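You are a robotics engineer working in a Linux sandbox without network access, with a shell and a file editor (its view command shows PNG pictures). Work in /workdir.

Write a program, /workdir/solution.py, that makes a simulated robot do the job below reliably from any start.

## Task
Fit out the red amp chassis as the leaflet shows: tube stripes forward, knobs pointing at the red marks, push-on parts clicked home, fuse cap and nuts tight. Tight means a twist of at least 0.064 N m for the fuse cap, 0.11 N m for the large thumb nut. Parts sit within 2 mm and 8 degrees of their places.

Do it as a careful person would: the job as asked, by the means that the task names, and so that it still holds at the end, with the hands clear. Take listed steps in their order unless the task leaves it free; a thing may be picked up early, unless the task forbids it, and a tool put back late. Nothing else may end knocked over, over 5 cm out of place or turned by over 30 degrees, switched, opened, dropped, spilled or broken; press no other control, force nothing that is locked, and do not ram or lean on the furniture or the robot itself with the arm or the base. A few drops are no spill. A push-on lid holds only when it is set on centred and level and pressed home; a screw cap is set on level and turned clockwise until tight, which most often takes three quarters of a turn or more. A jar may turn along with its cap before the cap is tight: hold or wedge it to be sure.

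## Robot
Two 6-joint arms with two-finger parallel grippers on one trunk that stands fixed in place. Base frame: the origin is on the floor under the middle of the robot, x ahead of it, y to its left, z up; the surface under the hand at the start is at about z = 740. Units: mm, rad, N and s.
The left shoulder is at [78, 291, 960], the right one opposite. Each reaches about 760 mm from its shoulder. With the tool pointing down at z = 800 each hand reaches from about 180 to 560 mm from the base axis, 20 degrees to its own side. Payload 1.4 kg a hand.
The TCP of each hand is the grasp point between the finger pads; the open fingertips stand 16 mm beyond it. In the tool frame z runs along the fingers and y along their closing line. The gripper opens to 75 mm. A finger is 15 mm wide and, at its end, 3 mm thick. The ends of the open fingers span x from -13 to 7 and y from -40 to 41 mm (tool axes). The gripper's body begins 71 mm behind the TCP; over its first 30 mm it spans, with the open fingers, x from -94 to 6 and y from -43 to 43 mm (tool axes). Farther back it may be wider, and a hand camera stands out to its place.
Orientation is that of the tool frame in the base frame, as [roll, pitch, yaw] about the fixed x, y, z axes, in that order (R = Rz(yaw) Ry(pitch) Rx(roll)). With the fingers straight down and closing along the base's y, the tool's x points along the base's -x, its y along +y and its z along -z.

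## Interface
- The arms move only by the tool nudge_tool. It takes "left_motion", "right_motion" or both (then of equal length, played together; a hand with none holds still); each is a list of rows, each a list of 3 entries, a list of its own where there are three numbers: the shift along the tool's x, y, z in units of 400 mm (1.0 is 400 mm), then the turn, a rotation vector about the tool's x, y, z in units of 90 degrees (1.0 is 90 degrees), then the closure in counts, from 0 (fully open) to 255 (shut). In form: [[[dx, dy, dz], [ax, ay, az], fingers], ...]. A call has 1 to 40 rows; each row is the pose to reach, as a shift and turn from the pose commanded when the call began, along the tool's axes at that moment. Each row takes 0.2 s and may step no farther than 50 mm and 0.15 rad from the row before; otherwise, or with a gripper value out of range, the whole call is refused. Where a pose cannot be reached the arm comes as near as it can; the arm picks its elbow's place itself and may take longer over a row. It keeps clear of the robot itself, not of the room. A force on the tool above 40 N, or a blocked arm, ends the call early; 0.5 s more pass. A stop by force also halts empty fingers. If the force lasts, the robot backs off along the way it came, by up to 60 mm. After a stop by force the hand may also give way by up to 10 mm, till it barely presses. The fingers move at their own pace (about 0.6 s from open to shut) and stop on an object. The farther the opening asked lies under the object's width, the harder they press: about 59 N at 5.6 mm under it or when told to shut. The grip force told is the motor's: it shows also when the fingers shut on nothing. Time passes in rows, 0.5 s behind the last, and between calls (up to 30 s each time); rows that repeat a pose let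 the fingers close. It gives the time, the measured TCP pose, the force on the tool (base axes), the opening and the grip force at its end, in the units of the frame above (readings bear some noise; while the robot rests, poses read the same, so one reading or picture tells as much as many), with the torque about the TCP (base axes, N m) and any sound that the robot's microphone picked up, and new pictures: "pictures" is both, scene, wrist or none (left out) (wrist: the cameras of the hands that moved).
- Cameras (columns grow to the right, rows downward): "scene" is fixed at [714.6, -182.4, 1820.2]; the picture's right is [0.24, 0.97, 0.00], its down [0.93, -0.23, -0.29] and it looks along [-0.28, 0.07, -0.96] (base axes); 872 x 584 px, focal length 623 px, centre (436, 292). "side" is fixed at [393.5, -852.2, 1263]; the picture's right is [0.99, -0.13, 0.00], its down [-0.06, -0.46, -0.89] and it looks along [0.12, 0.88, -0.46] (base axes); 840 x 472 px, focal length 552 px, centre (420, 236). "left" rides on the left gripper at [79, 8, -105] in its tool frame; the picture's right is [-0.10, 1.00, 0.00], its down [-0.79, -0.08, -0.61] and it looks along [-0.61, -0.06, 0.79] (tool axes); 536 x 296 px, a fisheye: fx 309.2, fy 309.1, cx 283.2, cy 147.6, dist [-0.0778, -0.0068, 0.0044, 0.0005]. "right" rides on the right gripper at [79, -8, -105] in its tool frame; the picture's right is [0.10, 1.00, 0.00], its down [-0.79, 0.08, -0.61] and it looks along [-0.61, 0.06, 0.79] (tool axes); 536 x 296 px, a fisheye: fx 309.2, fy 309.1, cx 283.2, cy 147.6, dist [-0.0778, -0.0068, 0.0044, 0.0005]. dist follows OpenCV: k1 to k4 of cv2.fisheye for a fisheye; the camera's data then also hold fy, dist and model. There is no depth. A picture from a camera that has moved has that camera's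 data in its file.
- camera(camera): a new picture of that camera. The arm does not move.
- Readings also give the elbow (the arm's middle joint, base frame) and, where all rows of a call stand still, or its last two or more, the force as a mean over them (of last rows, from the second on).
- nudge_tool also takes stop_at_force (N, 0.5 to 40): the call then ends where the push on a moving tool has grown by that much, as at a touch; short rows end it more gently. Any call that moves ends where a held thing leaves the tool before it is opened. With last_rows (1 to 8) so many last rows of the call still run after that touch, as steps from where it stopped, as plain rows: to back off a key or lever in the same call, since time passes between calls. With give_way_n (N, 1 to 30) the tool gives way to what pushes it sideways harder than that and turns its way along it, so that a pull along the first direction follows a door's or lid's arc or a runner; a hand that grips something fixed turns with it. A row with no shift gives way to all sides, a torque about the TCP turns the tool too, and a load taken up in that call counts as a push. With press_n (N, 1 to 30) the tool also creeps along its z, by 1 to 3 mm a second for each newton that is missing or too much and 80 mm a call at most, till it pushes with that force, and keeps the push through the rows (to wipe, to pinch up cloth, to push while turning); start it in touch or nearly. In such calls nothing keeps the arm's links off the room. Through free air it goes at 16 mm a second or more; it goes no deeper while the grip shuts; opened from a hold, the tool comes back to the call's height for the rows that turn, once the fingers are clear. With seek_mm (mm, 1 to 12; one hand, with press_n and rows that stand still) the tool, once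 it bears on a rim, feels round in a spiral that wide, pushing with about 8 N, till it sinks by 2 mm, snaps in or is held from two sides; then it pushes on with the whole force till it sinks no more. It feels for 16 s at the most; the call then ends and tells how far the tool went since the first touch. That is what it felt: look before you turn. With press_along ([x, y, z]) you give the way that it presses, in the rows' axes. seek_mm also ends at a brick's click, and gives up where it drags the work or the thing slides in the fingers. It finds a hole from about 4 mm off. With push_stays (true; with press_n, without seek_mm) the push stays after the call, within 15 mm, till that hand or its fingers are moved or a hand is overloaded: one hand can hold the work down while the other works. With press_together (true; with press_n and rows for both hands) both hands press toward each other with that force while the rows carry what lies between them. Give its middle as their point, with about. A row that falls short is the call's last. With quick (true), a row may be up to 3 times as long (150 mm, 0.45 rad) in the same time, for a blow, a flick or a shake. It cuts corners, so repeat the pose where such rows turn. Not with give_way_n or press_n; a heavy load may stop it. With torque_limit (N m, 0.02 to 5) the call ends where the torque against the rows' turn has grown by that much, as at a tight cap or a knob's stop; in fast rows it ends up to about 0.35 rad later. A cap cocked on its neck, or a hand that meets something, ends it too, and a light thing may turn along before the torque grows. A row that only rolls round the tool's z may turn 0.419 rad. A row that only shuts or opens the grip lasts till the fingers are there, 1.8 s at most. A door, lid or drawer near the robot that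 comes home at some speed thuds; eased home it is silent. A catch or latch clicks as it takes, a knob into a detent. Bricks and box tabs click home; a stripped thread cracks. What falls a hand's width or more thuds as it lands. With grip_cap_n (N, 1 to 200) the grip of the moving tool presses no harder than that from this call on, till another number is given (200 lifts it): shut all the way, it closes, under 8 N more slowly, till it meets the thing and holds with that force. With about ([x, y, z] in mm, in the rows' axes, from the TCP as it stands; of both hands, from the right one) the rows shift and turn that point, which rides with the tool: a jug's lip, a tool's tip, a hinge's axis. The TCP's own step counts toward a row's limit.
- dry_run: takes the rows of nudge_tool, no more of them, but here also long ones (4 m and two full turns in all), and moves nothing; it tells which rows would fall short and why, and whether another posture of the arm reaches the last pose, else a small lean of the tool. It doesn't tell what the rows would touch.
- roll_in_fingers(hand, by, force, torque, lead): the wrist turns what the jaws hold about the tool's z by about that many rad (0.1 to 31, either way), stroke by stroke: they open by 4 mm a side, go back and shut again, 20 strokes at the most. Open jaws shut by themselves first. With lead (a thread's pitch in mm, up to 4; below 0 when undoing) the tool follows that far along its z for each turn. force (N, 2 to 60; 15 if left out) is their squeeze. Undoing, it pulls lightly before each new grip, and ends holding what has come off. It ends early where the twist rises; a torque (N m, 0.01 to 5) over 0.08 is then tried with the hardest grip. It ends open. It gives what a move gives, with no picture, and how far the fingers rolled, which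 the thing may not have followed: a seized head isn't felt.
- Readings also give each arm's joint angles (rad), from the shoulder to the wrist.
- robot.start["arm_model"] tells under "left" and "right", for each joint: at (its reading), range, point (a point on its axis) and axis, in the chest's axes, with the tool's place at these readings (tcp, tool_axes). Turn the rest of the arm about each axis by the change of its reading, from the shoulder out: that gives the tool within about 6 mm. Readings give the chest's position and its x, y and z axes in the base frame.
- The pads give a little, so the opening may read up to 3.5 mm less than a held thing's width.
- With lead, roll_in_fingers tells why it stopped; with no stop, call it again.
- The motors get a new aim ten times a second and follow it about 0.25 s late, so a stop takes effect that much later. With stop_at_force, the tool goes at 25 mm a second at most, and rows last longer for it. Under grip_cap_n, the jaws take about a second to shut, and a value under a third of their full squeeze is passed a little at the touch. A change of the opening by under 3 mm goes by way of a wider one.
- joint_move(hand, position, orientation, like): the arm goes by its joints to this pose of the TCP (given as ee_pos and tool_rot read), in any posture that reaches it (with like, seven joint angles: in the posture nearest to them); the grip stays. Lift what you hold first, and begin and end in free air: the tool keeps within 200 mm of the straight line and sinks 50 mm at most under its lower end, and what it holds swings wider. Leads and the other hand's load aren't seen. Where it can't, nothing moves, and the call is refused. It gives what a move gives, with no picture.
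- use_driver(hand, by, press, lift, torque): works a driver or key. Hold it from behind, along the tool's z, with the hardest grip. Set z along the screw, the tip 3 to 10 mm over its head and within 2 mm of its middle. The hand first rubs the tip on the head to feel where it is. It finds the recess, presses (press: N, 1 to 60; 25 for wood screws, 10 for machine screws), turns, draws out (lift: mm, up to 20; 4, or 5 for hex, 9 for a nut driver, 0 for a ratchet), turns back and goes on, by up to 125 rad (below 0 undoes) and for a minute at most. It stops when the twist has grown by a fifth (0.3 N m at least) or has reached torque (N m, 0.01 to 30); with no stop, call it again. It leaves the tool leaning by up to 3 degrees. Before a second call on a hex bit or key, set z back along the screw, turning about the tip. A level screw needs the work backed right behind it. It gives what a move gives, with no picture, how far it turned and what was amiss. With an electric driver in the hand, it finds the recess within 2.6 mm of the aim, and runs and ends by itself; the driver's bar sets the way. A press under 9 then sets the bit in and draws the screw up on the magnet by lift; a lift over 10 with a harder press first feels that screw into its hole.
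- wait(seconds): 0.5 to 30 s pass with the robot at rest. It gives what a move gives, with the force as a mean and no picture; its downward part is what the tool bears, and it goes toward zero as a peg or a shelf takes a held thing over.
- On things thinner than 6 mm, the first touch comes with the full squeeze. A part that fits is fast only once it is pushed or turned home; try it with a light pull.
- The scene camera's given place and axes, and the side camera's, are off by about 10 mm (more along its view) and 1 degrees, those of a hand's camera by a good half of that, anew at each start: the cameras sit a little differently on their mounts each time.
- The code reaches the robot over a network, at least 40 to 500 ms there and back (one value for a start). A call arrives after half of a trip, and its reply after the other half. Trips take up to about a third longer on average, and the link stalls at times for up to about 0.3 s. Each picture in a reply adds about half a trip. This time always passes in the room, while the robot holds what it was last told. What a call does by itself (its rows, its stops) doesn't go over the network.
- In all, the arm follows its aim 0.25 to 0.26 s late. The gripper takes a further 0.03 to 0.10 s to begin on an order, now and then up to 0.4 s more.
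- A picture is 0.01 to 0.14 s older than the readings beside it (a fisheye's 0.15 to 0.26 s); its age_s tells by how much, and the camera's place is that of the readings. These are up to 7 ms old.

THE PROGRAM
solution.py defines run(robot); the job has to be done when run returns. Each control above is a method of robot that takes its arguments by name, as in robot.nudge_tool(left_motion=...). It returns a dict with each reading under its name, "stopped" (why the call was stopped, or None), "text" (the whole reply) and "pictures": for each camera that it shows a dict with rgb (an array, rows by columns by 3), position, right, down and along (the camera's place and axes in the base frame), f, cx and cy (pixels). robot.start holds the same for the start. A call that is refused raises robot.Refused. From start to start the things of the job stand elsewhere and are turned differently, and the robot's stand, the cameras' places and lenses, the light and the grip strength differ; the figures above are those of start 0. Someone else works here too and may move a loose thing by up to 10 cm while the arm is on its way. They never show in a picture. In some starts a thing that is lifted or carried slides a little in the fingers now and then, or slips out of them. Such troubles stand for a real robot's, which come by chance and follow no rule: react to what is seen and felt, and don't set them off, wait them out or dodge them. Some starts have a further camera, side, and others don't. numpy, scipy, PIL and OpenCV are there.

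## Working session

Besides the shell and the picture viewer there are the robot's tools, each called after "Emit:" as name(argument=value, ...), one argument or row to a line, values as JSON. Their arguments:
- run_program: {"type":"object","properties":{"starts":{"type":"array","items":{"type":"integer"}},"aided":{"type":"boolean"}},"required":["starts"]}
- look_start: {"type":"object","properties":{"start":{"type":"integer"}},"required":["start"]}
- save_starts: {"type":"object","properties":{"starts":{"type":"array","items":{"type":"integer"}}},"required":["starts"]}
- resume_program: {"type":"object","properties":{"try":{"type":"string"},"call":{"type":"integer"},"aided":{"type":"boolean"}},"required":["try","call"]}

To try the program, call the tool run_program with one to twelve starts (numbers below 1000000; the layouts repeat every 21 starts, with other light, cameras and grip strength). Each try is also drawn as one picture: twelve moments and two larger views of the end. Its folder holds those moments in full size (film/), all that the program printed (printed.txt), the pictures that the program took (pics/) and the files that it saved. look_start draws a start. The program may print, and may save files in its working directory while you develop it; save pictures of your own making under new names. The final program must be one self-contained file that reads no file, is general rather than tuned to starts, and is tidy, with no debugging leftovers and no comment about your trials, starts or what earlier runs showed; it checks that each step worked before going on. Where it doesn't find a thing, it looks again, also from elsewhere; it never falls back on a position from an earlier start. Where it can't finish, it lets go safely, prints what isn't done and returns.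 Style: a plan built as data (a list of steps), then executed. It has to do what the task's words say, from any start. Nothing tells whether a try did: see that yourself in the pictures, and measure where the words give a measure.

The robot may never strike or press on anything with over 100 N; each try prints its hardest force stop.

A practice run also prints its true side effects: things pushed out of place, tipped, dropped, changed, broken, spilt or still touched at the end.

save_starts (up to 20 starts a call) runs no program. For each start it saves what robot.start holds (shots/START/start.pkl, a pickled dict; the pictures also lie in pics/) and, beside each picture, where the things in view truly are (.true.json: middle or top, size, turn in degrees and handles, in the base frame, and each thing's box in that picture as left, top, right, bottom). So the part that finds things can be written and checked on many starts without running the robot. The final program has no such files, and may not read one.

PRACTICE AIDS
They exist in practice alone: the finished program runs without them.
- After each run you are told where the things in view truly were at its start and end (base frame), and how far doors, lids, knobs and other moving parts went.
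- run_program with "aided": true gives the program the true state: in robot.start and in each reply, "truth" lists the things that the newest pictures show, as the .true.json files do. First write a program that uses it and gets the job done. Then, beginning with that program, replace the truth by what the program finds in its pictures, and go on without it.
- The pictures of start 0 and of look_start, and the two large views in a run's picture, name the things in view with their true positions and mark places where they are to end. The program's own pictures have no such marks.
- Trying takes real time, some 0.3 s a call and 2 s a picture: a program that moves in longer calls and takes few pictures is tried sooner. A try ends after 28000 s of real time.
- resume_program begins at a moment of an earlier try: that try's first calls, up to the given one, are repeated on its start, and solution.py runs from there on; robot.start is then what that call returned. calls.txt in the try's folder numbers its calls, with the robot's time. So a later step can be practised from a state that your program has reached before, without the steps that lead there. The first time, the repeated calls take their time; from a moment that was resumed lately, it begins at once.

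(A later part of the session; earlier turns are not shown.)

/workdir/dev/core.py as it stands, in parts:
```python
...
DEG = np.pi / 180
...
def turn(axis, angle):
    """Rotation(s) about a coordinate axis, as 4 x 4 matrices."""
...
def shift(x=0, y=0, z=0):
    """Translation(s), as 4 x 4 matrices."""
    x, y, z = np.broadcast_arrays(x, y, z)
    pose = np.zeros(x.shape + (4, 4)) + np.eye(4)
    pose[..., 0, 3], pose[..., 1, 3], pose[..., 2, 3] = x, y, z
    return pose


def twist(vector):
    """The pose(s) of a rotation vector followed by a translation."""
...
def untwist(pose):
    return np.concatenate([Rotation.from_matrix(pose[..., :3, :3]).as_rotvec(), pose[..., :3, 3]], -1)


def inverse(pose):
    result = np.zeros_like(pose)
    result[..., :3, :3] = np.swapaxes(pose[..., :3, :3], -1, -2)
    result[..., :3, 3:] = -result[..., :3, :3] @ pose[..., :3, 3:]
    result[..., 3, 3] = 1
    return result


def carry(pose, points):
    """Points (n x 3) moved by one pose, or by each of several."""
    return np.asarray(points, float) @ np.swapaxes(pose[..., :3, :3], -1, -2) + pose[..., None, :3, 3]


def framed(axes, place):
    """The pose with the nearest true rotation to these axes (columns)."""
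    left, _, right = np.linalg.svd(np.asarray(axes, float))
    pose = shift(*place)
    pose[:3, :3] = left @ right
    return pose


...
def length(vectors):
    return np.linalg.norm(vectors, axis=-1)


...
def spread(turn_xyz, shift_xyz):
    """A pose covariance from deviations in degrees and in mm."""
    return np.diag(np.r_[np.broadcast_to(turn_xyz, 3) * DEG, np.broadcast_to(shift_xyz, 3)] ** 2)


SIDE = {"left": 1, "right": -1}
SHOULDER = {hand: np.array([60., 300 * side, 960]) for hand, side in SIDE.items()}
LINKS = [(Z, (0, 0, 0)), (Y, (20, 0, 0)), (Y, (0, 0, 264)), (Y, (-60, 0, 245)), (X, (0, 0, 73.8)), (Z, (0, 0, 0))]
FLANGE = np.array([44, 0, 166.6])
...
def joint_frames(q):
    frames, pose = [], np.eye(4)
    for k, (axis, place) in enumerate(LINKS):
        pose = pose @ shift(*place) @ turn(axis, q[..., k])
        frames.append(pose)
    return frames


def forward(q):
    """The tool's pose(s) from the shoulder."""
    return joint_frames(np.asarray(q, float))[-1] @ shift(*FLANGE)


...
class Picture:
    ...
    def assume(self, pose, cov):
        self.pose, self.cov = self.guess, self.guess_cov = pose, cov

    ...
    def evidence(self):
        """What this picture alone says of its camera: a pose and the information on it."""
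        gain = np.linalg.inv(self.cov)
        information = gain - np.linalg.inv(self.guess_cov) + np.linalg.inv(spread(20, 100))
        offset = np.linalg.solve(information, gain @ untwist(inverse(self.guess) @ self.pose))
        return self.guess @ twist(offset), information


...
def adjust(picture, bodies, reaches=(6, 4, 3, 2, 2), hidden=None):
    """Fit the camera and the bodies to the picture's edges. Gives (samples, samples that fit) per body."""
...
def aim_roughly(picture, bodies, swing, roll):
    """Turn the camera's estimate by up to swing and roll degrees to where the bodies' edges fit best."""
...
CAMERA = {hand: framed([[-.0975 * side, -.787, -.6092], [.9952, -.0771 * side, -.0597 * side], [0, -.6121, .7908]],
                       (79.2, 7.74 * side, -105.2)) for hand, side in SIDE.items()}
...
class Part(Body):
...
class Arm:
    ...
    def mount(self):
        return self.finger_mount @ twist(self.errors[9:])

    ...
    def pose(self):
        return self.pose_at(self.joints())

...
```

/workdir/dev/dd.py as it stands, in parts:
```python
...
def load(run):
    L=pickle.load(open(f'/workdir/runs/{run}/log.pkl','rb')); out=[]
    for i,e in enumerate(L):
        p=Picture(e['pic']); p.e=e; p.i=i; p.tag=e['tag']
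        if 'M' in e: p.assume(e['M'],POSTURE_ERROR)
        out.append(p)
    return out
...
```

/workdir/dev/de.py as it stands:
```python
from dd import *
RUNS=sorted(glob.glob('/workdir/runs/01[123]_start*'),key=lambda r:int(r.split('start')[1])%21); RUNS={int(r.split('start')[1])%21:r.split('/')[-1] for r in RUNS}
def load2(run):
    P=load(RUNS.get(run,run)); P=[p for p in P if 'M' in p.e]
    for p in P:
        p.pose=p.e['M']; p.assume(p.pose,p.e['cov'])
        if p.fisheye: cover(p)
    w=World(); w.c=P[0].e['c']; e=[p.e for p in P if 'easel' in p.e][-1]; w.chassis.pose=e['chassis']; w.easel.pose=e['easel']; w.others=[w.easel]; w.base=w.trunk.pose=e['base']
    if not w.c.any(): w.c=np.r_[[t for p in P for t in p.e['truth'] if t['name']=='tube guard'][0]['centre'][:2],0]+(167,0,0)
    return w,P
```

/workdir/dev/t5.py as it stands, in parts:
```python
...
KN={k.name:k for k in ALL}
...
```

View /workdir/v/a.png

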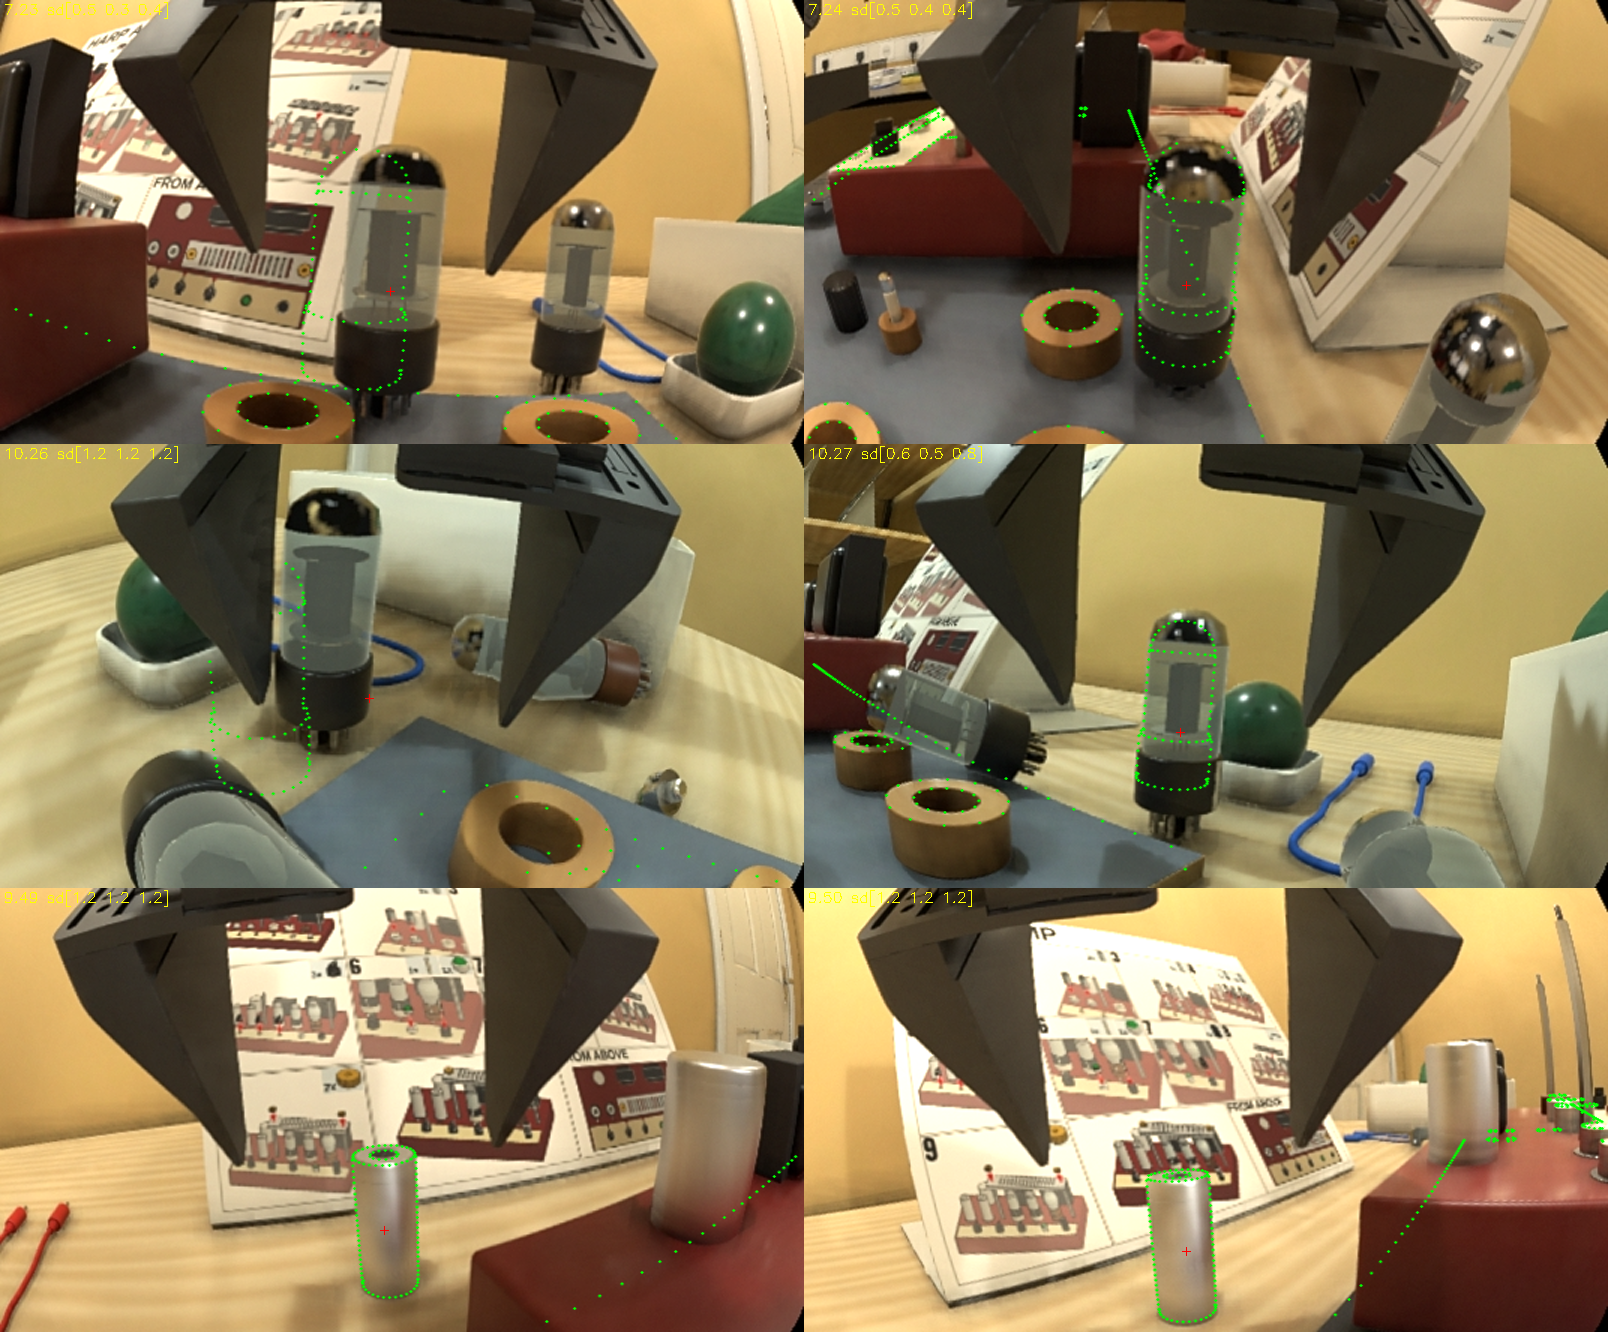

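```bash
cd /workdir/dev; cat > t7.py <<'E'
from de import *
def one(n):
    w,P=load2(n); out=[]
    for p in P:
        if not p.fisheye: continue
        h=p.e['cam']; r=p.e['read']; T=framed(Rotation.from_euler('xyz',r[h+'_tool_rot']).as_matrix(),r[h+'_ee_pos'])
        mv=untwist(inverse(T@CAMERA[h])@p.told); M=p.pose.copy(); w.chassis.pose=p.e['chassis']; w.chassis.cov=spread(1e-3,1e-2)
        c0=adjust(p,[w.chassis,w.board],(2,2),w.hidden); p.assume(M,spread(2,8)); aim_roughly(p,[w.chassis,w.board],5,3); c=adjust(p,[w.chassis,w.board],(6,4,3,2,2),w.hidden)
        d=untwist(inverse(M)@p.pose); out.append((n,p.i,p.tag,length(mv[:3])/DEG,length(mv[3:]),sum(x for x,_ in c0),sum(g for _,g in c0),sum(x for x,_ in c),sum(g for _,g in c),length(d[:3])/DEG,length(d[3:]),p.read/DEG,p.e['pic'].get('age_s')))
    return out
if __name__=='__main__':
    from multiprocessing import Pool
    R=sum(Pool(2).map(one,range(21),1),[]); pickle.dump(R,open('/tmp/cam.pkl','wb'))
    A=np.array([r[3:11] for r in R]); print(len(A),np.percentile(A,[10,50,90,99],axis=0))
    for r in R:
        if r[8]>1.3*r[6]+8: print(r[0],r[1],r[2],'moved %.1fdeg %.1fmm fit %d/%d -> %d/%d off %.1fdeg %.1fmm'%(r[3],r[4],r[6],r[5],r[8],r[7],r[9],r[10]),r[11].round())
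E
time python3 t7.py
```

```text
1307 [[  0.05   0.21  52.6   22.99  54.    30.84   0.02   0.09]
 [  0.11   0.45 108.    79.27 113.    78.42   0.19   0.82]
 [  0.18   0.84 367.8  286.13 367.4  286.66   1.81   6.53]
 [  0.35   1.62 432.94 371.61 432.94 371.99   4.74  12.81]]
0 47 close shield moved 0.1deg 0.1mm fit 1/16 -> 13/17 off 1.5deg 6.2mm [  8.  31. 110.  41.  -9.  64.]
0 48 close shield moved 0.1deg 0.9mm fit 11/115 -> 60/129 off 1.5deg 12.1mm [ 41.  18. 142.  -2.  46.  59.]
1 16 survey moved 0.2deg 0.6mm fit 5/57 -> 43/63 off 1.4deg 5.2mm [-39.  13. 115.  58.   1.  -5.]
1 36 close thumb nut moved 0.1deg 0.6mm fit 15/34 -> 29/35 off 1.0deg 3.6mm [-22.   8. 142.  35.  -4.  26.]
1 52 close shield moved 0.1deg 0.4mm fit 5/45 -> 30/53 off 2.0deg 3.1mm [-32.  24. 128.  41.  48. 106.]
1 57 close knob moved 0.2deg 0.5mm fit 22/85 -> 45/89 off 1.1deg 2.9mm [ -7.   5. 150.  31.  40.  97.]
1 58 close knob moved 0.2deg 1.6mm fit 11/125 -> 56/166 off 4.7deg 12.6mm [ 12.   6. 153.  30.  39. 103.]
2 16 survey moved 0.1deg 0.4mm fit 7/51 -> 33/58 off 1.1deg 4.5mm [-21.  26.  98.  64.  -1.  13.]
2 29 close rectifier moved 0.0deg 0.4mm fit 9/55 -> 42/58 off 2.3deg 5.8mm [ -3.  43.  89.  55.  18. -57.]
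2 32 close jewel moved 0.1deg 0.6mm fit 20/66 -> 53/64 off 0.4deg 5.9mm [ -1.  72.  29.  73. -19. -70.]
4 16 survey moved 0.1deg 0.3mm fit 2/59 -> 34/63 off 1.2deg 4.9mm [ -9.   6. 126.  59.  -5.  22.]
4 17 survey moved 0.2deg 0.7mm fit 6/94 -> 36/93 off 1.8deg 1.3mm [ -7.   7. 128.  25.   1.   9.]
4 30 close rectifier moved 0.1deg 0.6mm fit 15/98 -> 30/161 off 4.0deg 4.5mm [ -7.  15. 130.  16.  -8. -19.]
4 35 close fuse cap moved 0.1deg 0.2mm fit 42/169 -> 71/172 off 0.7deg 2.3mm [   2.   21.  125.   42.  -30. -103.]
4 54 close knob moved 0.1deg 0.5mm fit 15/49 -> 46/52 off 0.8deg 3.0mm [-10.  16. 135.  41.  -2.   5.]
5 31 close rectifier moved 0.0deg 0.3mm fit 10/30 -> 24/31 off 1.0deg 1.5mm [-24.  16. 134.  28. -11.  94.]
6 21 close guard moved 0.1deg 0.6mm fit 21/63 -> 38/69 off 1.1deg 8.6mm [ 43.  12. 153. -35. -13. -13.]
6 26 close power tube moved 0.2deg 0.8mm fit 17/44 -> 37/45 off 0.8deg 2.3mm [-2. 47. 80. 30. 19. 38.]
6 59 close knob moved 0.0deg 0.6mm fit 44/111 -> 74/121 off 2.1deg 3.5mm [ 32.  18. 143.  19.  48.  93.]
7 28 close power tube moved 0.1deg 0.2mm fit 29/79 -> 51/83 off 1.4deg 6.2mm [ 18.  73.  30.  71.  18. -99.]
7 51 close preamp tube moved 0.0deg 0.5mm fit 4/27 -> 22/29 off 0.2deg 2.2mm [ 21.  61.  53.  60.  -9. -70.]
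7 59 close knob moved 0.1deg 0.6mm fit 17/82 -> 35/75 off 0.7deg 6.5mm [ 34.  12. 145.  25.  39.  94.]
8 34 close fuse cap moved 0.1deg 0.7mm fit 18/97 -> 38/102 off 2.6deg 8.2mm [ -10.   36.  107.   45.  -49. -106.]
9 28 close rectifier moved 0.2deg 0.7mm fit 16/100 -> 34/101 off 4.9deg 6.5mm [-24.  26. 131. -15. -39. -44.]
10 16 survey moved 0.1deg 0.3mm fit 2/60 -> 44/61 off 1.0deg 4.6mm [-13.  25. 102.  59.  -2.  19.]
10 23 close power tube moved 0.1deg 0.4mm fit 2/33 -> 29/33 off 0.6deg 1.6mm [ 5. 48. 77. 23. 10. 20.]
10 24 close power tube moved 0.8deg 3.0mm fit 8/97 -> 41/107 off 3.2deg 9.0mm [-11.  69.  35.  69. -29.  97.]
10 26 close power tube moved 0.8deg 4.5mm fit 1/25 -> 10/34 off 2.7deg 8.7mm [ 0. 71. 35. 54. 26. 59.]
10 28 close power tube moved 0.0deg 0.3mm fit 8/61 -> 39/69 off 0.7deg 4.8mm [   9.   58.   56.   49.   28. -111.]
10 29 close rectifier moved 0.2deg 1.3mm fit 13/45 -> 35/49 off 1.9deg 10.9mm [ -4.  66.  42.  66.  21. -92.]
10 31 close rectifier moved 0.4deg 1.3mm fit 0/19 -> 17/25 off 2.1deg 8.5mm [-13.  66.  38.  70.  11.  79.]
10 40 further moved 0.4deg 2.0mm fit 27/274 -> 155/223 off 3.3deg 19.5mm [  6.  59.  38.  67. -15. -50.]
10 54 close shield moved 0.1deg 0.8mm fit 3/45 -> 39/48 off 0.4deg 1.2mm [ -3.  43. 102.  -9. -24. -23.]
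11 26 close power tube moved 0.1deg 0.6mm fit 1/34 -> 36/38 off 0.7deg 1.8mm [10. 67. 48. 29. 21. 28.]
11 28 close power tube moved 0.2deg 1.2mm fit 2/37 -> 39/41 off 0.6deg 5.3mm [  4.  73.  34.  41.  -8. -14.]
12 8 survey moved 0.2deg 0.6mm fit 12/72 -> 46/71 off 1.3deg 5.5mm [ 17.  29. 100.  29.   0.   1.]
12 16 survey moved 0.1deg 0.3mm fit 25/61 -> 41/60 off 0.8deg 3.8mm [-6. 30. 97. 64. -7. 18.]
12 26 close power tube moved 0.1deg 0.3mm fit 10/92 -> 26/90 off 1.1deg 7.9mm [-16.  32. 121. -10. -13. -18.]
12 27 close power tube moved 0.1deg 0.3mm fit 0/21 -> 17/26 off 0.8deg 5.2mm [  4.  53.  74.  57.  26. -89.]
12 28 close power tube moved 0.1deg 0.2mm fit 7/39 -> 38/41 off 0.5deg 1.9mm [-1. 41. 92. 41. 25. 67.]
12 33 close jewel moved 0.1deg 0.4mm fit 1/31 -> 22/33 off 0.8deg 8.6mm [  4.  70.  44.  79.  25. -73.]
12 47 close shield moved 0.1deg 0.5mm fit 7/36 -> 29/38 off 1.0deg 9.5mm [  1.  65.  48.  55. -28. 109.]
12 50 close preamp tube moved 0.0deg 0.3mm fit 6/65 -> 38/68 off 0.5deg 1.0mm [  5.  38. 104.   3. -24. -33.]
12 52 close shield moved 0.0deg 0.5mm fit 0/10 -> 12/15 off 0.7deg 1.7mm [  12.   33.  112.   47.  -38. -113.]
12 53 close shield moved 0.1deg 0.1mm fit 5/31 -> 24/32 off 0.7deg 1.6mm [ 46.  44. 102.  48.  25. -55.]
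13 24 close power tube moved 0.1deg 0.7mm fit 30/139 -> 92/153 off 1.8deg 6.1mm [  4.  73.  28.  62. -24. -56.]
13 25 close power tube moved 0.1deg 0.9mm fit 1/16 -> 10/21 off 1.8deg 14.2mm [16. 72. 29. 65.  9. 25.]
13 29 close rectifier moved 0.0deg 0.3mm fit 3/34 -> 30/41 off 2.5deg 12.4mm [ -3.  11. 142.   6.  19.  34.]
13 30 close rectifier moved 0.1deg 0.2mm fit 2/12 -> 15/20 off 1.4deg 5.2mm [  0.  26. 117.  39.  10. -93.]
13 31 close rectifier moved 0.1deg 0.5mm fit 17/76 -> 45/86 off 2.8deg 11.5mm [-35.  11. 145.   7. -36. -63.]
13 33 close jewel moved 0.1deg 0.2mm fit 12/52 -> 42/51 off 0.4deg 4.4mm [ 28.  23. 125.  35.  -1.  -6.]
13 45 close preamp tube moved 0.1deg 0.4mm fit 23/86 -> 48/101 off 0.8deg 1.6mm [ 17.  30. 119.   1.  42.  51.]
13 54 close knob moved 0.2deg 0.4mm fit 12/47 -> 40/49 off 0.5deg 3.2mm [-11.  24. 130.  45.  -1.   4.]
14 52 close shield moved 0.2deg 0.9mm fit 1/25 -> 23/28 off 0.5deg 3.6mm [ 15.  28. 115.  22. -36. -72.]
15 22 close power tube moved 1.1deg 5.6mm fit 24/111 -> 82/114 off 0.4deg 9.4mm [ -8.  71.  27.  81. -29.  99.]
15 26 close power tube moved 0.2deg 0.8mm fit 13/86 -> 52/86 off 0.7deg 5.9mm [-1. 70. 27. 86. 11. 91.]
15 43 further moved 0.1deg 0.7mm fit 24/69 -> 42/71 off 1.1deg 5.1mm [-4. 38. 77. 50. -0. -2.]
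15 54 close shield moved 0.1deg 0.4mm fit 12/72 -> 32/75 off 1.2deg 6.1mm [ 18.  20. 126.  35.   9. 109.]
16 16 survey moved 0.1deg 0.4mm fit 5/48 -> 33/49 off 1.0deg 3.7mm [ -6.  25. 103.  60.  -7.  22.]
16 27 close power tube moved 0.1deg 0.5mm fit 15/36 -> 32/39 off 0.2deg 2.7mm [ 8. 67. 34. 63.  9. 35.]
16 33 close jewel moved 0.1deg 0.5mm fit 22/124 -> 46/126 off 2.8deg 8.3mm [-16.   4. 167. -23. -44. -50.]
16 47 close shield moved 0.1deg 0.4mm fit 5/32 -> 21/31 off 0.5deg 2.6mm [  10.   42.   87.   58.  -20. -109.]
16 49 close preamp tube moved 0.2deg 0.4mm fit 0/20 -> 11/21 off 0.6deg 4.9mm [  6.  55.  71.  38. -38. -61.]
16 52 close shield moved 0.1deg 0.4mm fit 0/15 -> 14/16 off 0.4deg 2.4mm [ 3. 61. 66. 14. -9. -8.]
17 23 close power tube moved 0.1deg 0.6mm fit 0/11 -> 10/20 off 1.7deg 7.6mm [17. 49. 80. 20. 26. 41.]
18 22 close guard moved 0.1deg 0.3mm fit 15/96 -> 31/98 off 1.1deg 6.4mm [ 45.  13. 148. -24.  28.  35.]
18 23 close power tube moved 0.1deg 0.4mm fit 19/67 -> 34/68 off 0.7deg 1.7mm [ -8.  35. 104.  -2.  -9.  -4.]
18 26 close power tube moved 0.1deg 0.3mm fit 14/68 -> 41/68 off 0.3deg 2.2mm [-19.  59.  55.  43.  -6.  -1.]
18 36 close thumb nut moved 0.2deg 1.3mm fit 4/69 -> 25/43 off 0.9deg 2.5mm [-12.  14. 145.  13. -54. -82.]
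19 27 close power tube moved 0.2deg 1.2mm fit 20/67 -> 36/70 off 0.4deg 1.5mm [ 7. 45. 89.  7. 36. 40.]
19 44 close preamp tube moved 0.1deg 0.5mm fit 8/95 -> 49/91 off 0.3deg 4.7mm [ 8. 44. 94. 15. 44. 59.]
19 47 close shield moved 0.1deg 0.6mm fit 5/19 -> 18/19 off 0.3deg 1.0mm [ -8.  66.  42.  39. -12. -19.]
19 51 close preamp tube moved 1.2deg 7.2mm fit 4/52 -> 33/49 off 1.8deg 10.9mm [   9.   73.   26.   74.   -1. -110.]
20 16 survey moved 0.1deg 0.2mm fit 9/57 -> 43/59 off 1.1deg 4.7mm [ -7.  15. 116.  58.  -4.  24.]
20 48 close shield moved 0.1deg 0.5mm fit 1/77 -> 36/76 off 0.8deg 8.7mm [ 28.  13. 149. -17.  40.  51.]
real	1m31.486s
user	2m53.971s
sys	0m3.360s
```

```bash
cd /workdir/dev; cat > t8.py <<'E'
from de import *
def one(n):
    w,P=load2(n); out=[]; w.parts=[Part(KN[k],p,None) for k,p,s in pickle.load(open(f'/tmp/found{n}.pkl','rb')) if s>14]
    w.chassis.cov=spread(1e-3,1e-2)
    for p in P:
        if not p.fisheye: continue
        h=p.e['cam']; r=p.e['read']; T=framed(Rotation.from_euler('xyz',r[h+'_tool_rot']).as_matrix(),r[h+'_ee_pos'])
        mv=untwist(inverse(T@CAMERA[h])@p.told); M=p.pose.copy(); best=None
        for rough in (0,1):
            p.assume(M,spread(2,8))
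            if rough: aim_roughly(p,[w.chassis,w.board],3,3)
            c=adjust(p,[w.chassis,w.board],(6,4,3,2,2),w.hidden); cnt,good=np.sum(c,0)
            if best is None or good>best[1]: best=(cnt,good,*p.evidence())
            if good>.7*cnt: break
        out.append(dict(n=n,i=p.i,hand=h,tag=p.tag,moved=length(mv[3:]),cnt=best[0],good=best[1],pose=best[2],info=best[3],read=p.read,base=w.base,mount=p.e['mount'],errors=p.e['errors'],joints=r[h+'_joint angles'],chest=(r['chest position'],r['chest axes'])))
    return out
from t5 import KN
if __name__=='__main__':
    from multiprocessing import Pool
    R=sum(Pool(2).map(one,range(21),1),[]); pickle.dump(R,open('/tmp/cam2.pkl','wb'))
E
time python3 t8.py
cat > t9.py <<'E'
from de import *
R=pickle.load(open('/tmp/cam2.pkl','rb'))
print(np.std([r['chest'][0] for r in R],0), np.percentile([r['good']/max(r['cnt'],1) for r in R],[5,25,50]))
D=np.array([r['read']-np.array(r['joints']) for r in R if r['hand']=='left']); print(np.median(D,0)); print(R[5]['read'],R[5]['joints'])
E
python3 t9.py
```

```text
[0.1  0.13 0.13] [0.54 0.73 0.83]
real	0m43.642s
user	1m21.076s
sys	0m3.320s
Traceback (most recent call last):
  File "/workdir/dev/t9.py", line 4, in <module>
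    D=np.array([r['read']-np.array(r['joints']) for r in R if r['hand']=='left']); print(np.median(D,0)); print(R[5]['read'],R[5]['joints'])
                ~~~~~~~~~^~~~~~~~~~~~~~~~~~~~~~
ValueError: operands could not be broadcast together with shapes (6,) (7,) 
```

```bash
cd /workdir/dev; cat > t9.py <<'E'
from de import *
R=pickle.load(open('/tmp/cam2.pkl','rb'))
MASS=[(1,(0,0,132),1.24),(2,(-50,0,122),.85),(3,(0,0,60),.46),(4,(0,0,5),.35),(5,(0,0,70),.7),(5,(120,0,60),.06)]
def grav(q):
    F=joint_frames(q); T=np.zeros(q.shape)
    for k,p,m in MASS:
        pt=carry(F[k],[p])[:,0]
        for j in range(k+1): T[:,j]+=(np.cross(pt-F[j][:,:3,3],(0,0,-9.81*m/1000))*F[j][:,:3,LINKS[j][0]]).sum(-1)
    return T
def data(n,h):
    Q=[r for r in R if r['n']==n and r['hand']==h]; prev=np.array([Q[max(i-1,0)]['read'] for i in range(len(Q))]); d=np.array([r['read'] for r in Q])-prev
    keep=[i for i,r in enumerate(Q) if r['good']>30 and r['good']>.5*r['cnt'] and r['moved']<1.2]; Q=[Q[i] for i in keep]
    q=np.array([r['read'] for r in Q]); W=np.array([np.linalg.inv(np.linalg.cholesky(np.linalg.inv(r['info'])+spread(.1,.5))) for r in Q])
    return Q,q,np.array([r['pose'] for r in Q]),W,grav(q),np.tanh(d[keep]/.05)
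def fit(a):
    n,h,mode=a; Q,q,poses,W,T,D=data(n,h); base=Q[0]['base']; mount=Q[-1]['mount']
    def res(x):
        qq=q+x[:6]+x[15:21]*T*('c' in mode)+x[21:27]*np.tanh(T/.05)*('b' in mode)+x[27:33]*D*('d' in mode)
        root=base@shift(*SHOULDER[h]+x[6:9])@twist(np.r_[x[33:35]*('t' in mode),0,0,0,0])
        return (W@untwist(inverse(root@forward(qq)@mount@twist(x[9:15]))@poses)[...,None])[...,0]
    sd=np.r_[[3*DEG]*6,30,30,3,[.6*DEG]*3,5,5,5,np.array([.3,.3,.3,1,1,1])*DEG,[.5*DEG]*12,DEG,DEG]
    s=least_squares(lambda x:np.r_[res(x).ravel(),x/sd],np.zeros(35),loss='soft_l1',f_scale=2,x_scale=sd)
    return s.x,length(res(s.x))
if __name__=='__main__':
    from multiprocessing import Pool
    for mode in sys.argv[1:]:
        F=Pool(2).map(fit,[(n,h,mode) for n in range(21) for h in SIDE]); Xs=np.array([f[0] for f in F]); r=np.concatenate([f[1] for f in F])
        print(mode,len(r),np.percentile(r,[50,75,90,97]))
        for k,s in (('c',slice(15,21)),('b',slice(21,27)),('d',slice(27,33)),('t',slice(33,35))):
            if k in mode: print('  ',k,(Xs[:,s]/DEG).mean(0),(Xs[:,s]/DEG).std(0))
        print('   off',(Xs[:,:6]/DEG).mean(0),(Xs[:,:6]/DEG).std(0),Xs[:,6:9].mean(0),Xs[:,6:9].std(0))
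E
time python3 t9.py - c b d t cb cbd
```

```text
- 1158 [3.34 4.39 5.96 8.99]
   off [0.08 0.01 0.18 0.5  0.47 0.15] [0.71 0.28 0.44 2.13 1.52 2.42] [ 3.    3.5  -0.57] [13.01  5.65  2.06]
c 1158 [2.97 3.9  5.24 8.63]
   c [-0.    0.03  0.1   0.4   0.2  -0.  ] [0.   0.02 0.05 0.14 0.41 0.08]
   off [ 0.09 -0.58 -0.11  0.5   0.47  0.16] [0.71 0.41 0.5  2.12 1.51 2.43] [ 3.63  3.47 -0.1 ] [13.03  5.79  1.86]
b 1158 [3.05 4.02 5.52 8.8 ]
   b [ 0.    0.    0.01  0.2   0.04 -0.04] [0.   0.01 0.01 0.05 0.07 0.28]
   off [0.08 0.02 0.22 0.35 0.47 0.15] [0.72 0.26 0.39 2.07 1.52 2.42] [2.96 3.46 1.19] [13.02  5.69  1.82]
d 1158 [2.76 3.8  5.47 8.07]
   d [-0.15 -0.05 -0.11 -0.06 -0.03 -0.03] [0.02 0.04 0.04 0.04 0.04 0.04]
   off [0.07 0.   0.17 0.5  0.47 0.14] [0.71 0.28 0.44 2.13 1.51 2.42] [ 2.87  3.6  -1.45] [13.04  5.57  1.94]
t 1158 [2.72 3.65 5.04 8.13]
   t [ 0.05 -0.87] [0.19 0.28]
   off [ 0.09  0.95 -0.05  0.55  0.48  0.16] [0.71 0.37 0.39 2.15 1.55 2.42] [ 1.98  3.39 -1.47] [12.87  5.67  2.02]
cb 1158 [2.89 3.8  5.24 8.42]
   c [-0.    0.03  0.09  0.25 -0.16 -0.01] [0.   0.02 0.05 0.15 0.58 0.05]
   b [ 0.   -0.01  0.    0.1   0.08 -0.02] [0.   0.01 0.01 0.06 0.09 0.27]
   off [ 0.09 -0.54  0.    0.44  0.47  0.16] [0.71 0.41 0.48 2.09 1.51 2.42] [3.68 3.46 0.25] [13.07  5.79  1.77]
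cbd 1158 [2.36 3.36 5.1  7.6 ]
   c [-0.    0.02  0.11  0.23 -0.19 -0.  ] [0.   0.02 0.06 0.15 0.62 0.05]
   b [ 0.   -0.01 -0.    0.08  0.07 -0.01] [0.   0.01 0.01 0.05 0.1  0.28]
   d [-0.14 -0.04 -0.05 -0.   -0.05 -0.03] [0.02 0.04 0.04 0.04 0.05 0.04]
   off [ 0.08 -0.32 -0.16  0.41  0.47  0.15] [0.71 0.41 0.5  2.11 1.5  2.41] [ 3.28  3.53 -0.25] [13.13  5.71  1.86]
real	0m34.812s
user	1m1.813s
sys	0m0.288s
```

```bash
cd /workdir/dev; cat > t10.py <<'E'
from t9 import *
A=[(n,h,*data(n,h)) for n in range(21) for h in SIDE]
idx=np.concatenate([[k]*len(a[2]) for k,a in enumerate(A)]); q,poses,W,T,D=(np.concatenate([a[k] for a in A]) for k in range(3,8))
base=np.array([a[2][0]['base']@shift(*SHOULDER[a[1]]) for a in A])[idx]; mount=np.array([a[2][-1]['mount'] for a in A])[idx]; side=np.array([SIDE[a[1]] for a in A])[idx]
def res(x,g):
    qq=q+x[:,:6]+g[:6]*T+g[6:12]*np.tanh(T/.05)+g[12:18]*D+x[:,15:21]*np.tanh(T/.05)+g[54:60]*q
    M=base@shift(*x[:,6:9].T)@twist(x[:,21:23]@np.eye(2,6))
    for k,(axis,place) in enumerate(LINKS): M=M@shift(*place)@twist(g[18+6*k:24+6*k])@turn(axis,qq[:,k])
    return (W@untwist(inverse(M@shift(*FLANGE)@mount@twist(x[:,9:15]))@poses)[...,None])[...,0]
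def solve(sx,sg):
    X_=np.zeros((42,23)); g=np.zeros(60); on=np.flatnonzero(sg>0); ox=np.flatnonzero(sx>0); m=len(ox)
    for it in range(6):
        r=res(X_[idx],g); J=np.zeros((len(q),6,42*m+len(on)))
        for a,k in enumerate(ox): J[np.arange(len(q)),:,idx*m+a]=(res(X_[idx]+np.eye(23)[k]*sx[k]*1e-3,g)-r)/1e-3
        for a,k in enumerate(on): J[:,:,42*m+a]=(res(X_[idx],g+np.eye(60)[k]*sg[k]*1e-3)-r)/1e-3
        wt=np.repeat(1/(1+(length(r)/4)**2) if it else np.ones(len(r)),6); J=J.reshape(-1,J.shape[-1]); z=np.r_[(X_[:,ox]/sx[ox]).ravel(),g[on]/sg[on]]
        z-=np.linalg.solve(J.T@(J*wt[:,None])+np.eye(len(z)),J.T@(wt*r.ravel())+z); X_[:,ox]=z[:42*m].reshape(42,m)*sx[ox]; g[on]=z[42*m:]*sg[on]
    r=res(X_[idx],g); print('res',np.percentile(length(r),[50,75,90,97])); return X_,g,r
if __name__=='__main__':
    sx=np.r_[[3*DEG]*6,30,30,3,[.6*DEG]*3,5,5,5,[0]*8]; full=np.r_[[.5*DEG]*18,np.tile([DEG]*3+[3]*3,6),[.02]*6]
    def show(X_,g,r):
        print(' c',g[:6]/DEG,'b',g[6:12]/DEG,'d',g[12:18]/DEG,'gain%',g[54:]*100); print(g[18:54].reshape(6,6)/([DEG]*3+[1]*3)); print(' x sd',X_.std(0)/np.r_[[DEG]*6,1,1,1,[DEG]*3,1,1,1,[DEG]*8])
    show(*solve(sx,full)); s=full*0; s[:18]=full[:18]; s[18:20]=DEG; show(*solve(sx,s)); sx[15:]=.3*DEG; show(*solve(sx,s))
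E
time python3 t10.py
```

```text
res [1.88 2.81 4.28 6.88]
 c [0.   0.03 0.   0.81 0.16 0.01] b [ 0.    0.01 -0.1   0.05  0.1   0.13] d [-0.14 -0.02 -0.03 -0.02 -0.05 -0.03] gain% [ 0.2   0.8   0.92  1.11 -0.01  0.03]
[[ 0.04 -0.76  0.03  1.12  0.98  0.32]
 [-0.01  0.03  0.03  2.4   0.03  0.31]
 [-0.02 -0.41  0.03  0.85  0.03 -2.7 ]
 [-0.01 -0.1  -0.01  0.1   0.03 -3.02]
 [ 0.21 -0.1   0.05 -0.    0.03  0.52]
 [ 0.21  0.03  0.13 -0.   -0.05 -1.36]]
 x sd [ 0.7   0.17  0.31  2.09  1.47  2.41 13.11  5.72  1.8   0.03  0.06  0.08  0.27  0.37  0.38  0.    0.    0.    0.    0.    0.    0.    0.  ]
res [1.95 2.84 4.4  7.02]
 c [0.   0.03 0.06 0.28 0.3  0.  ] b [ 0.    0.23 -0.1   0.07  0.09  0.03] d [-0.13 -0.03 -0.04 -0.01 -0.05 -0.03] gain% [0. 0. 0. 0. 0. 0.]
[[ 0.04 -0.83  0.    0.    0.    0.  ]
 [ 0.    0.    0.    0.    0.    0.  ]
 [ 0.    0.    0.    0.    0.    0.  ]
 [ 0.    0.    0.    0.    0.    0.  ]
 [ 0.    0.    0.    0.    0.    0.  ]
 [ 0.    0.    0.    0.    0.    0.  ]]
 x sd [ 0.7   0.2   0.35  2.1   1.46  2.41 13.13  5.68  1.8   0.03  0.06  0.08  0.25  0.36  0.38  0.    0.    0.    0.    0.    0.    0.    0.  ]
res [1.76 2.63 4.13 7.08]
 c [ 0.    0.03  0.07  0.27  0.33 -0.  ] b [ 0.    0.27 -0.11  0.08  0.09 -0.05] d [-0.13 -0.02 -0.04 -0.01 -0.05 -0.03] gain% [0. 0. 0. 0. 0. 0.]
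[[ 0.04 -0.85  0.    0.    0.    0.  ]
 [ 0.    0.    0.    0.    0.    0.  ]
 [ 0.    0.    0.    0.    0.    0.  ]
 [ 0.    0.    0.    0.    0.    0.  ]
 [ 0.    0.    0.    0.    0.    0.  ]
 [ 0.    0.    0.    0.    0.    0.  ]]
 x sd [ 0.71  0.3   0.34  2.1   1.52  2.41 12.97  5.71  1.72  0.04  0.07  0.08  0.25  0.39  0.41  0.    0.    0.    0.03  0.03  0.07  0.17  0.24]
real	0m9.352s
user	0m7.930s
sys	0m1.420s
```

```bash
cd /workdir/dev; cat > t11.py <<'E'
from t10 import *
import t10
sx=np.r_[[3*DEG]*6,30,30,3,[.6*DEG]*3,5,5,5,[0]*8]
def go(name,on):
    s=np.zeros(60); s[on]=DEG; print(name,end=' '); X_,g,r=solve(sx,s); print('   ',g[on]/DEG, 'mean off',X_[:,:9].mean(0)/np.r_[[DEG]*6,1,1,1])
go('tilt d',[19,12]); go('+c',[19,12,1,2,3,4]); go('+c345',[19,12,2,3,4]); go('+c34 b45',[19,12,2,3,9,10]);  go('+c34 b2345',[19,12,1,2,3,4,7,8,9,10])
F=joint_frames(q); pt=carry(F[5],[(0,0,70)])[:,0]
t10.T=np.array([(np.cross(pt-F[j][:,:3,3],(0,0,-1e-3))*F[j][:,:3,LINKS[j][0]]).sum(-1) for j in range(6)]).T*10
go('lumped',[19,12,1,2,3,4]); go('lumped',[19,12,2,3,4])
E
time python3 t11.py
```

```text
tilt d res [2.43 3.47 5.05 7.67]
    [-0.79 -0.14] mean off [ 0.09  0.92 -0.16  0.6   0.45  0.16  1.65  3.44 -2.16]
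+c res [2.08 2.99 4.45 7.3 ]
    [-0.82 -0.13  0.03  0.08  0.39  0.96] mean off [ 0.1   0.41 -0.31  0.57  0.44  0.17  2.33  3.33 -1.03]
+c345 res [2.12 3.   4.63 7.56]
    [-0.81 -0.13  0.13  0.35  0.96] mean off [ 0.09  0.89 -0.61  0.45  0.44  0.17  1.85  3.36 -0.03]
+c34 b45 res [2.02 2.94 4.54 7.43]
    [-0.81 -0.13  0.11  0.19  0.09  0.16] mean off [ 0.1   0.88 -0.5   0.42  0.44  0.17  1.92  3.34  0.08]
+c34 b2345 res [1.99 2.95 4.46 7.13]
    [-0.82 -0.13  0.03  0.06  0.25  0.32  0.34 -0.17  0.09  0.12] mean off [ 0.1   0.07 -0.04  0.54  0.44  0.18  2.39  3.32 -0.78]
lumped res [2.1  3.01 4.48 7.35]
    [-0.84 -0.13  0.09  0.1   0.38  0.79] mean off [ 0.1   0.42 -0.23  0.61  0.44  0.17  2.18  3.33 -0.94]
lumped res [2.13 3.01 4.71 7.55]
    [-0.84 -0.13  0.21  0.31  0.82] mean off [ 0.09  0.94 -0.55  0.49  0.44  0.17  1.75  3.36  0.13]
real	0m11.733s
user	0m10.426s
sys	0m1.295s
```

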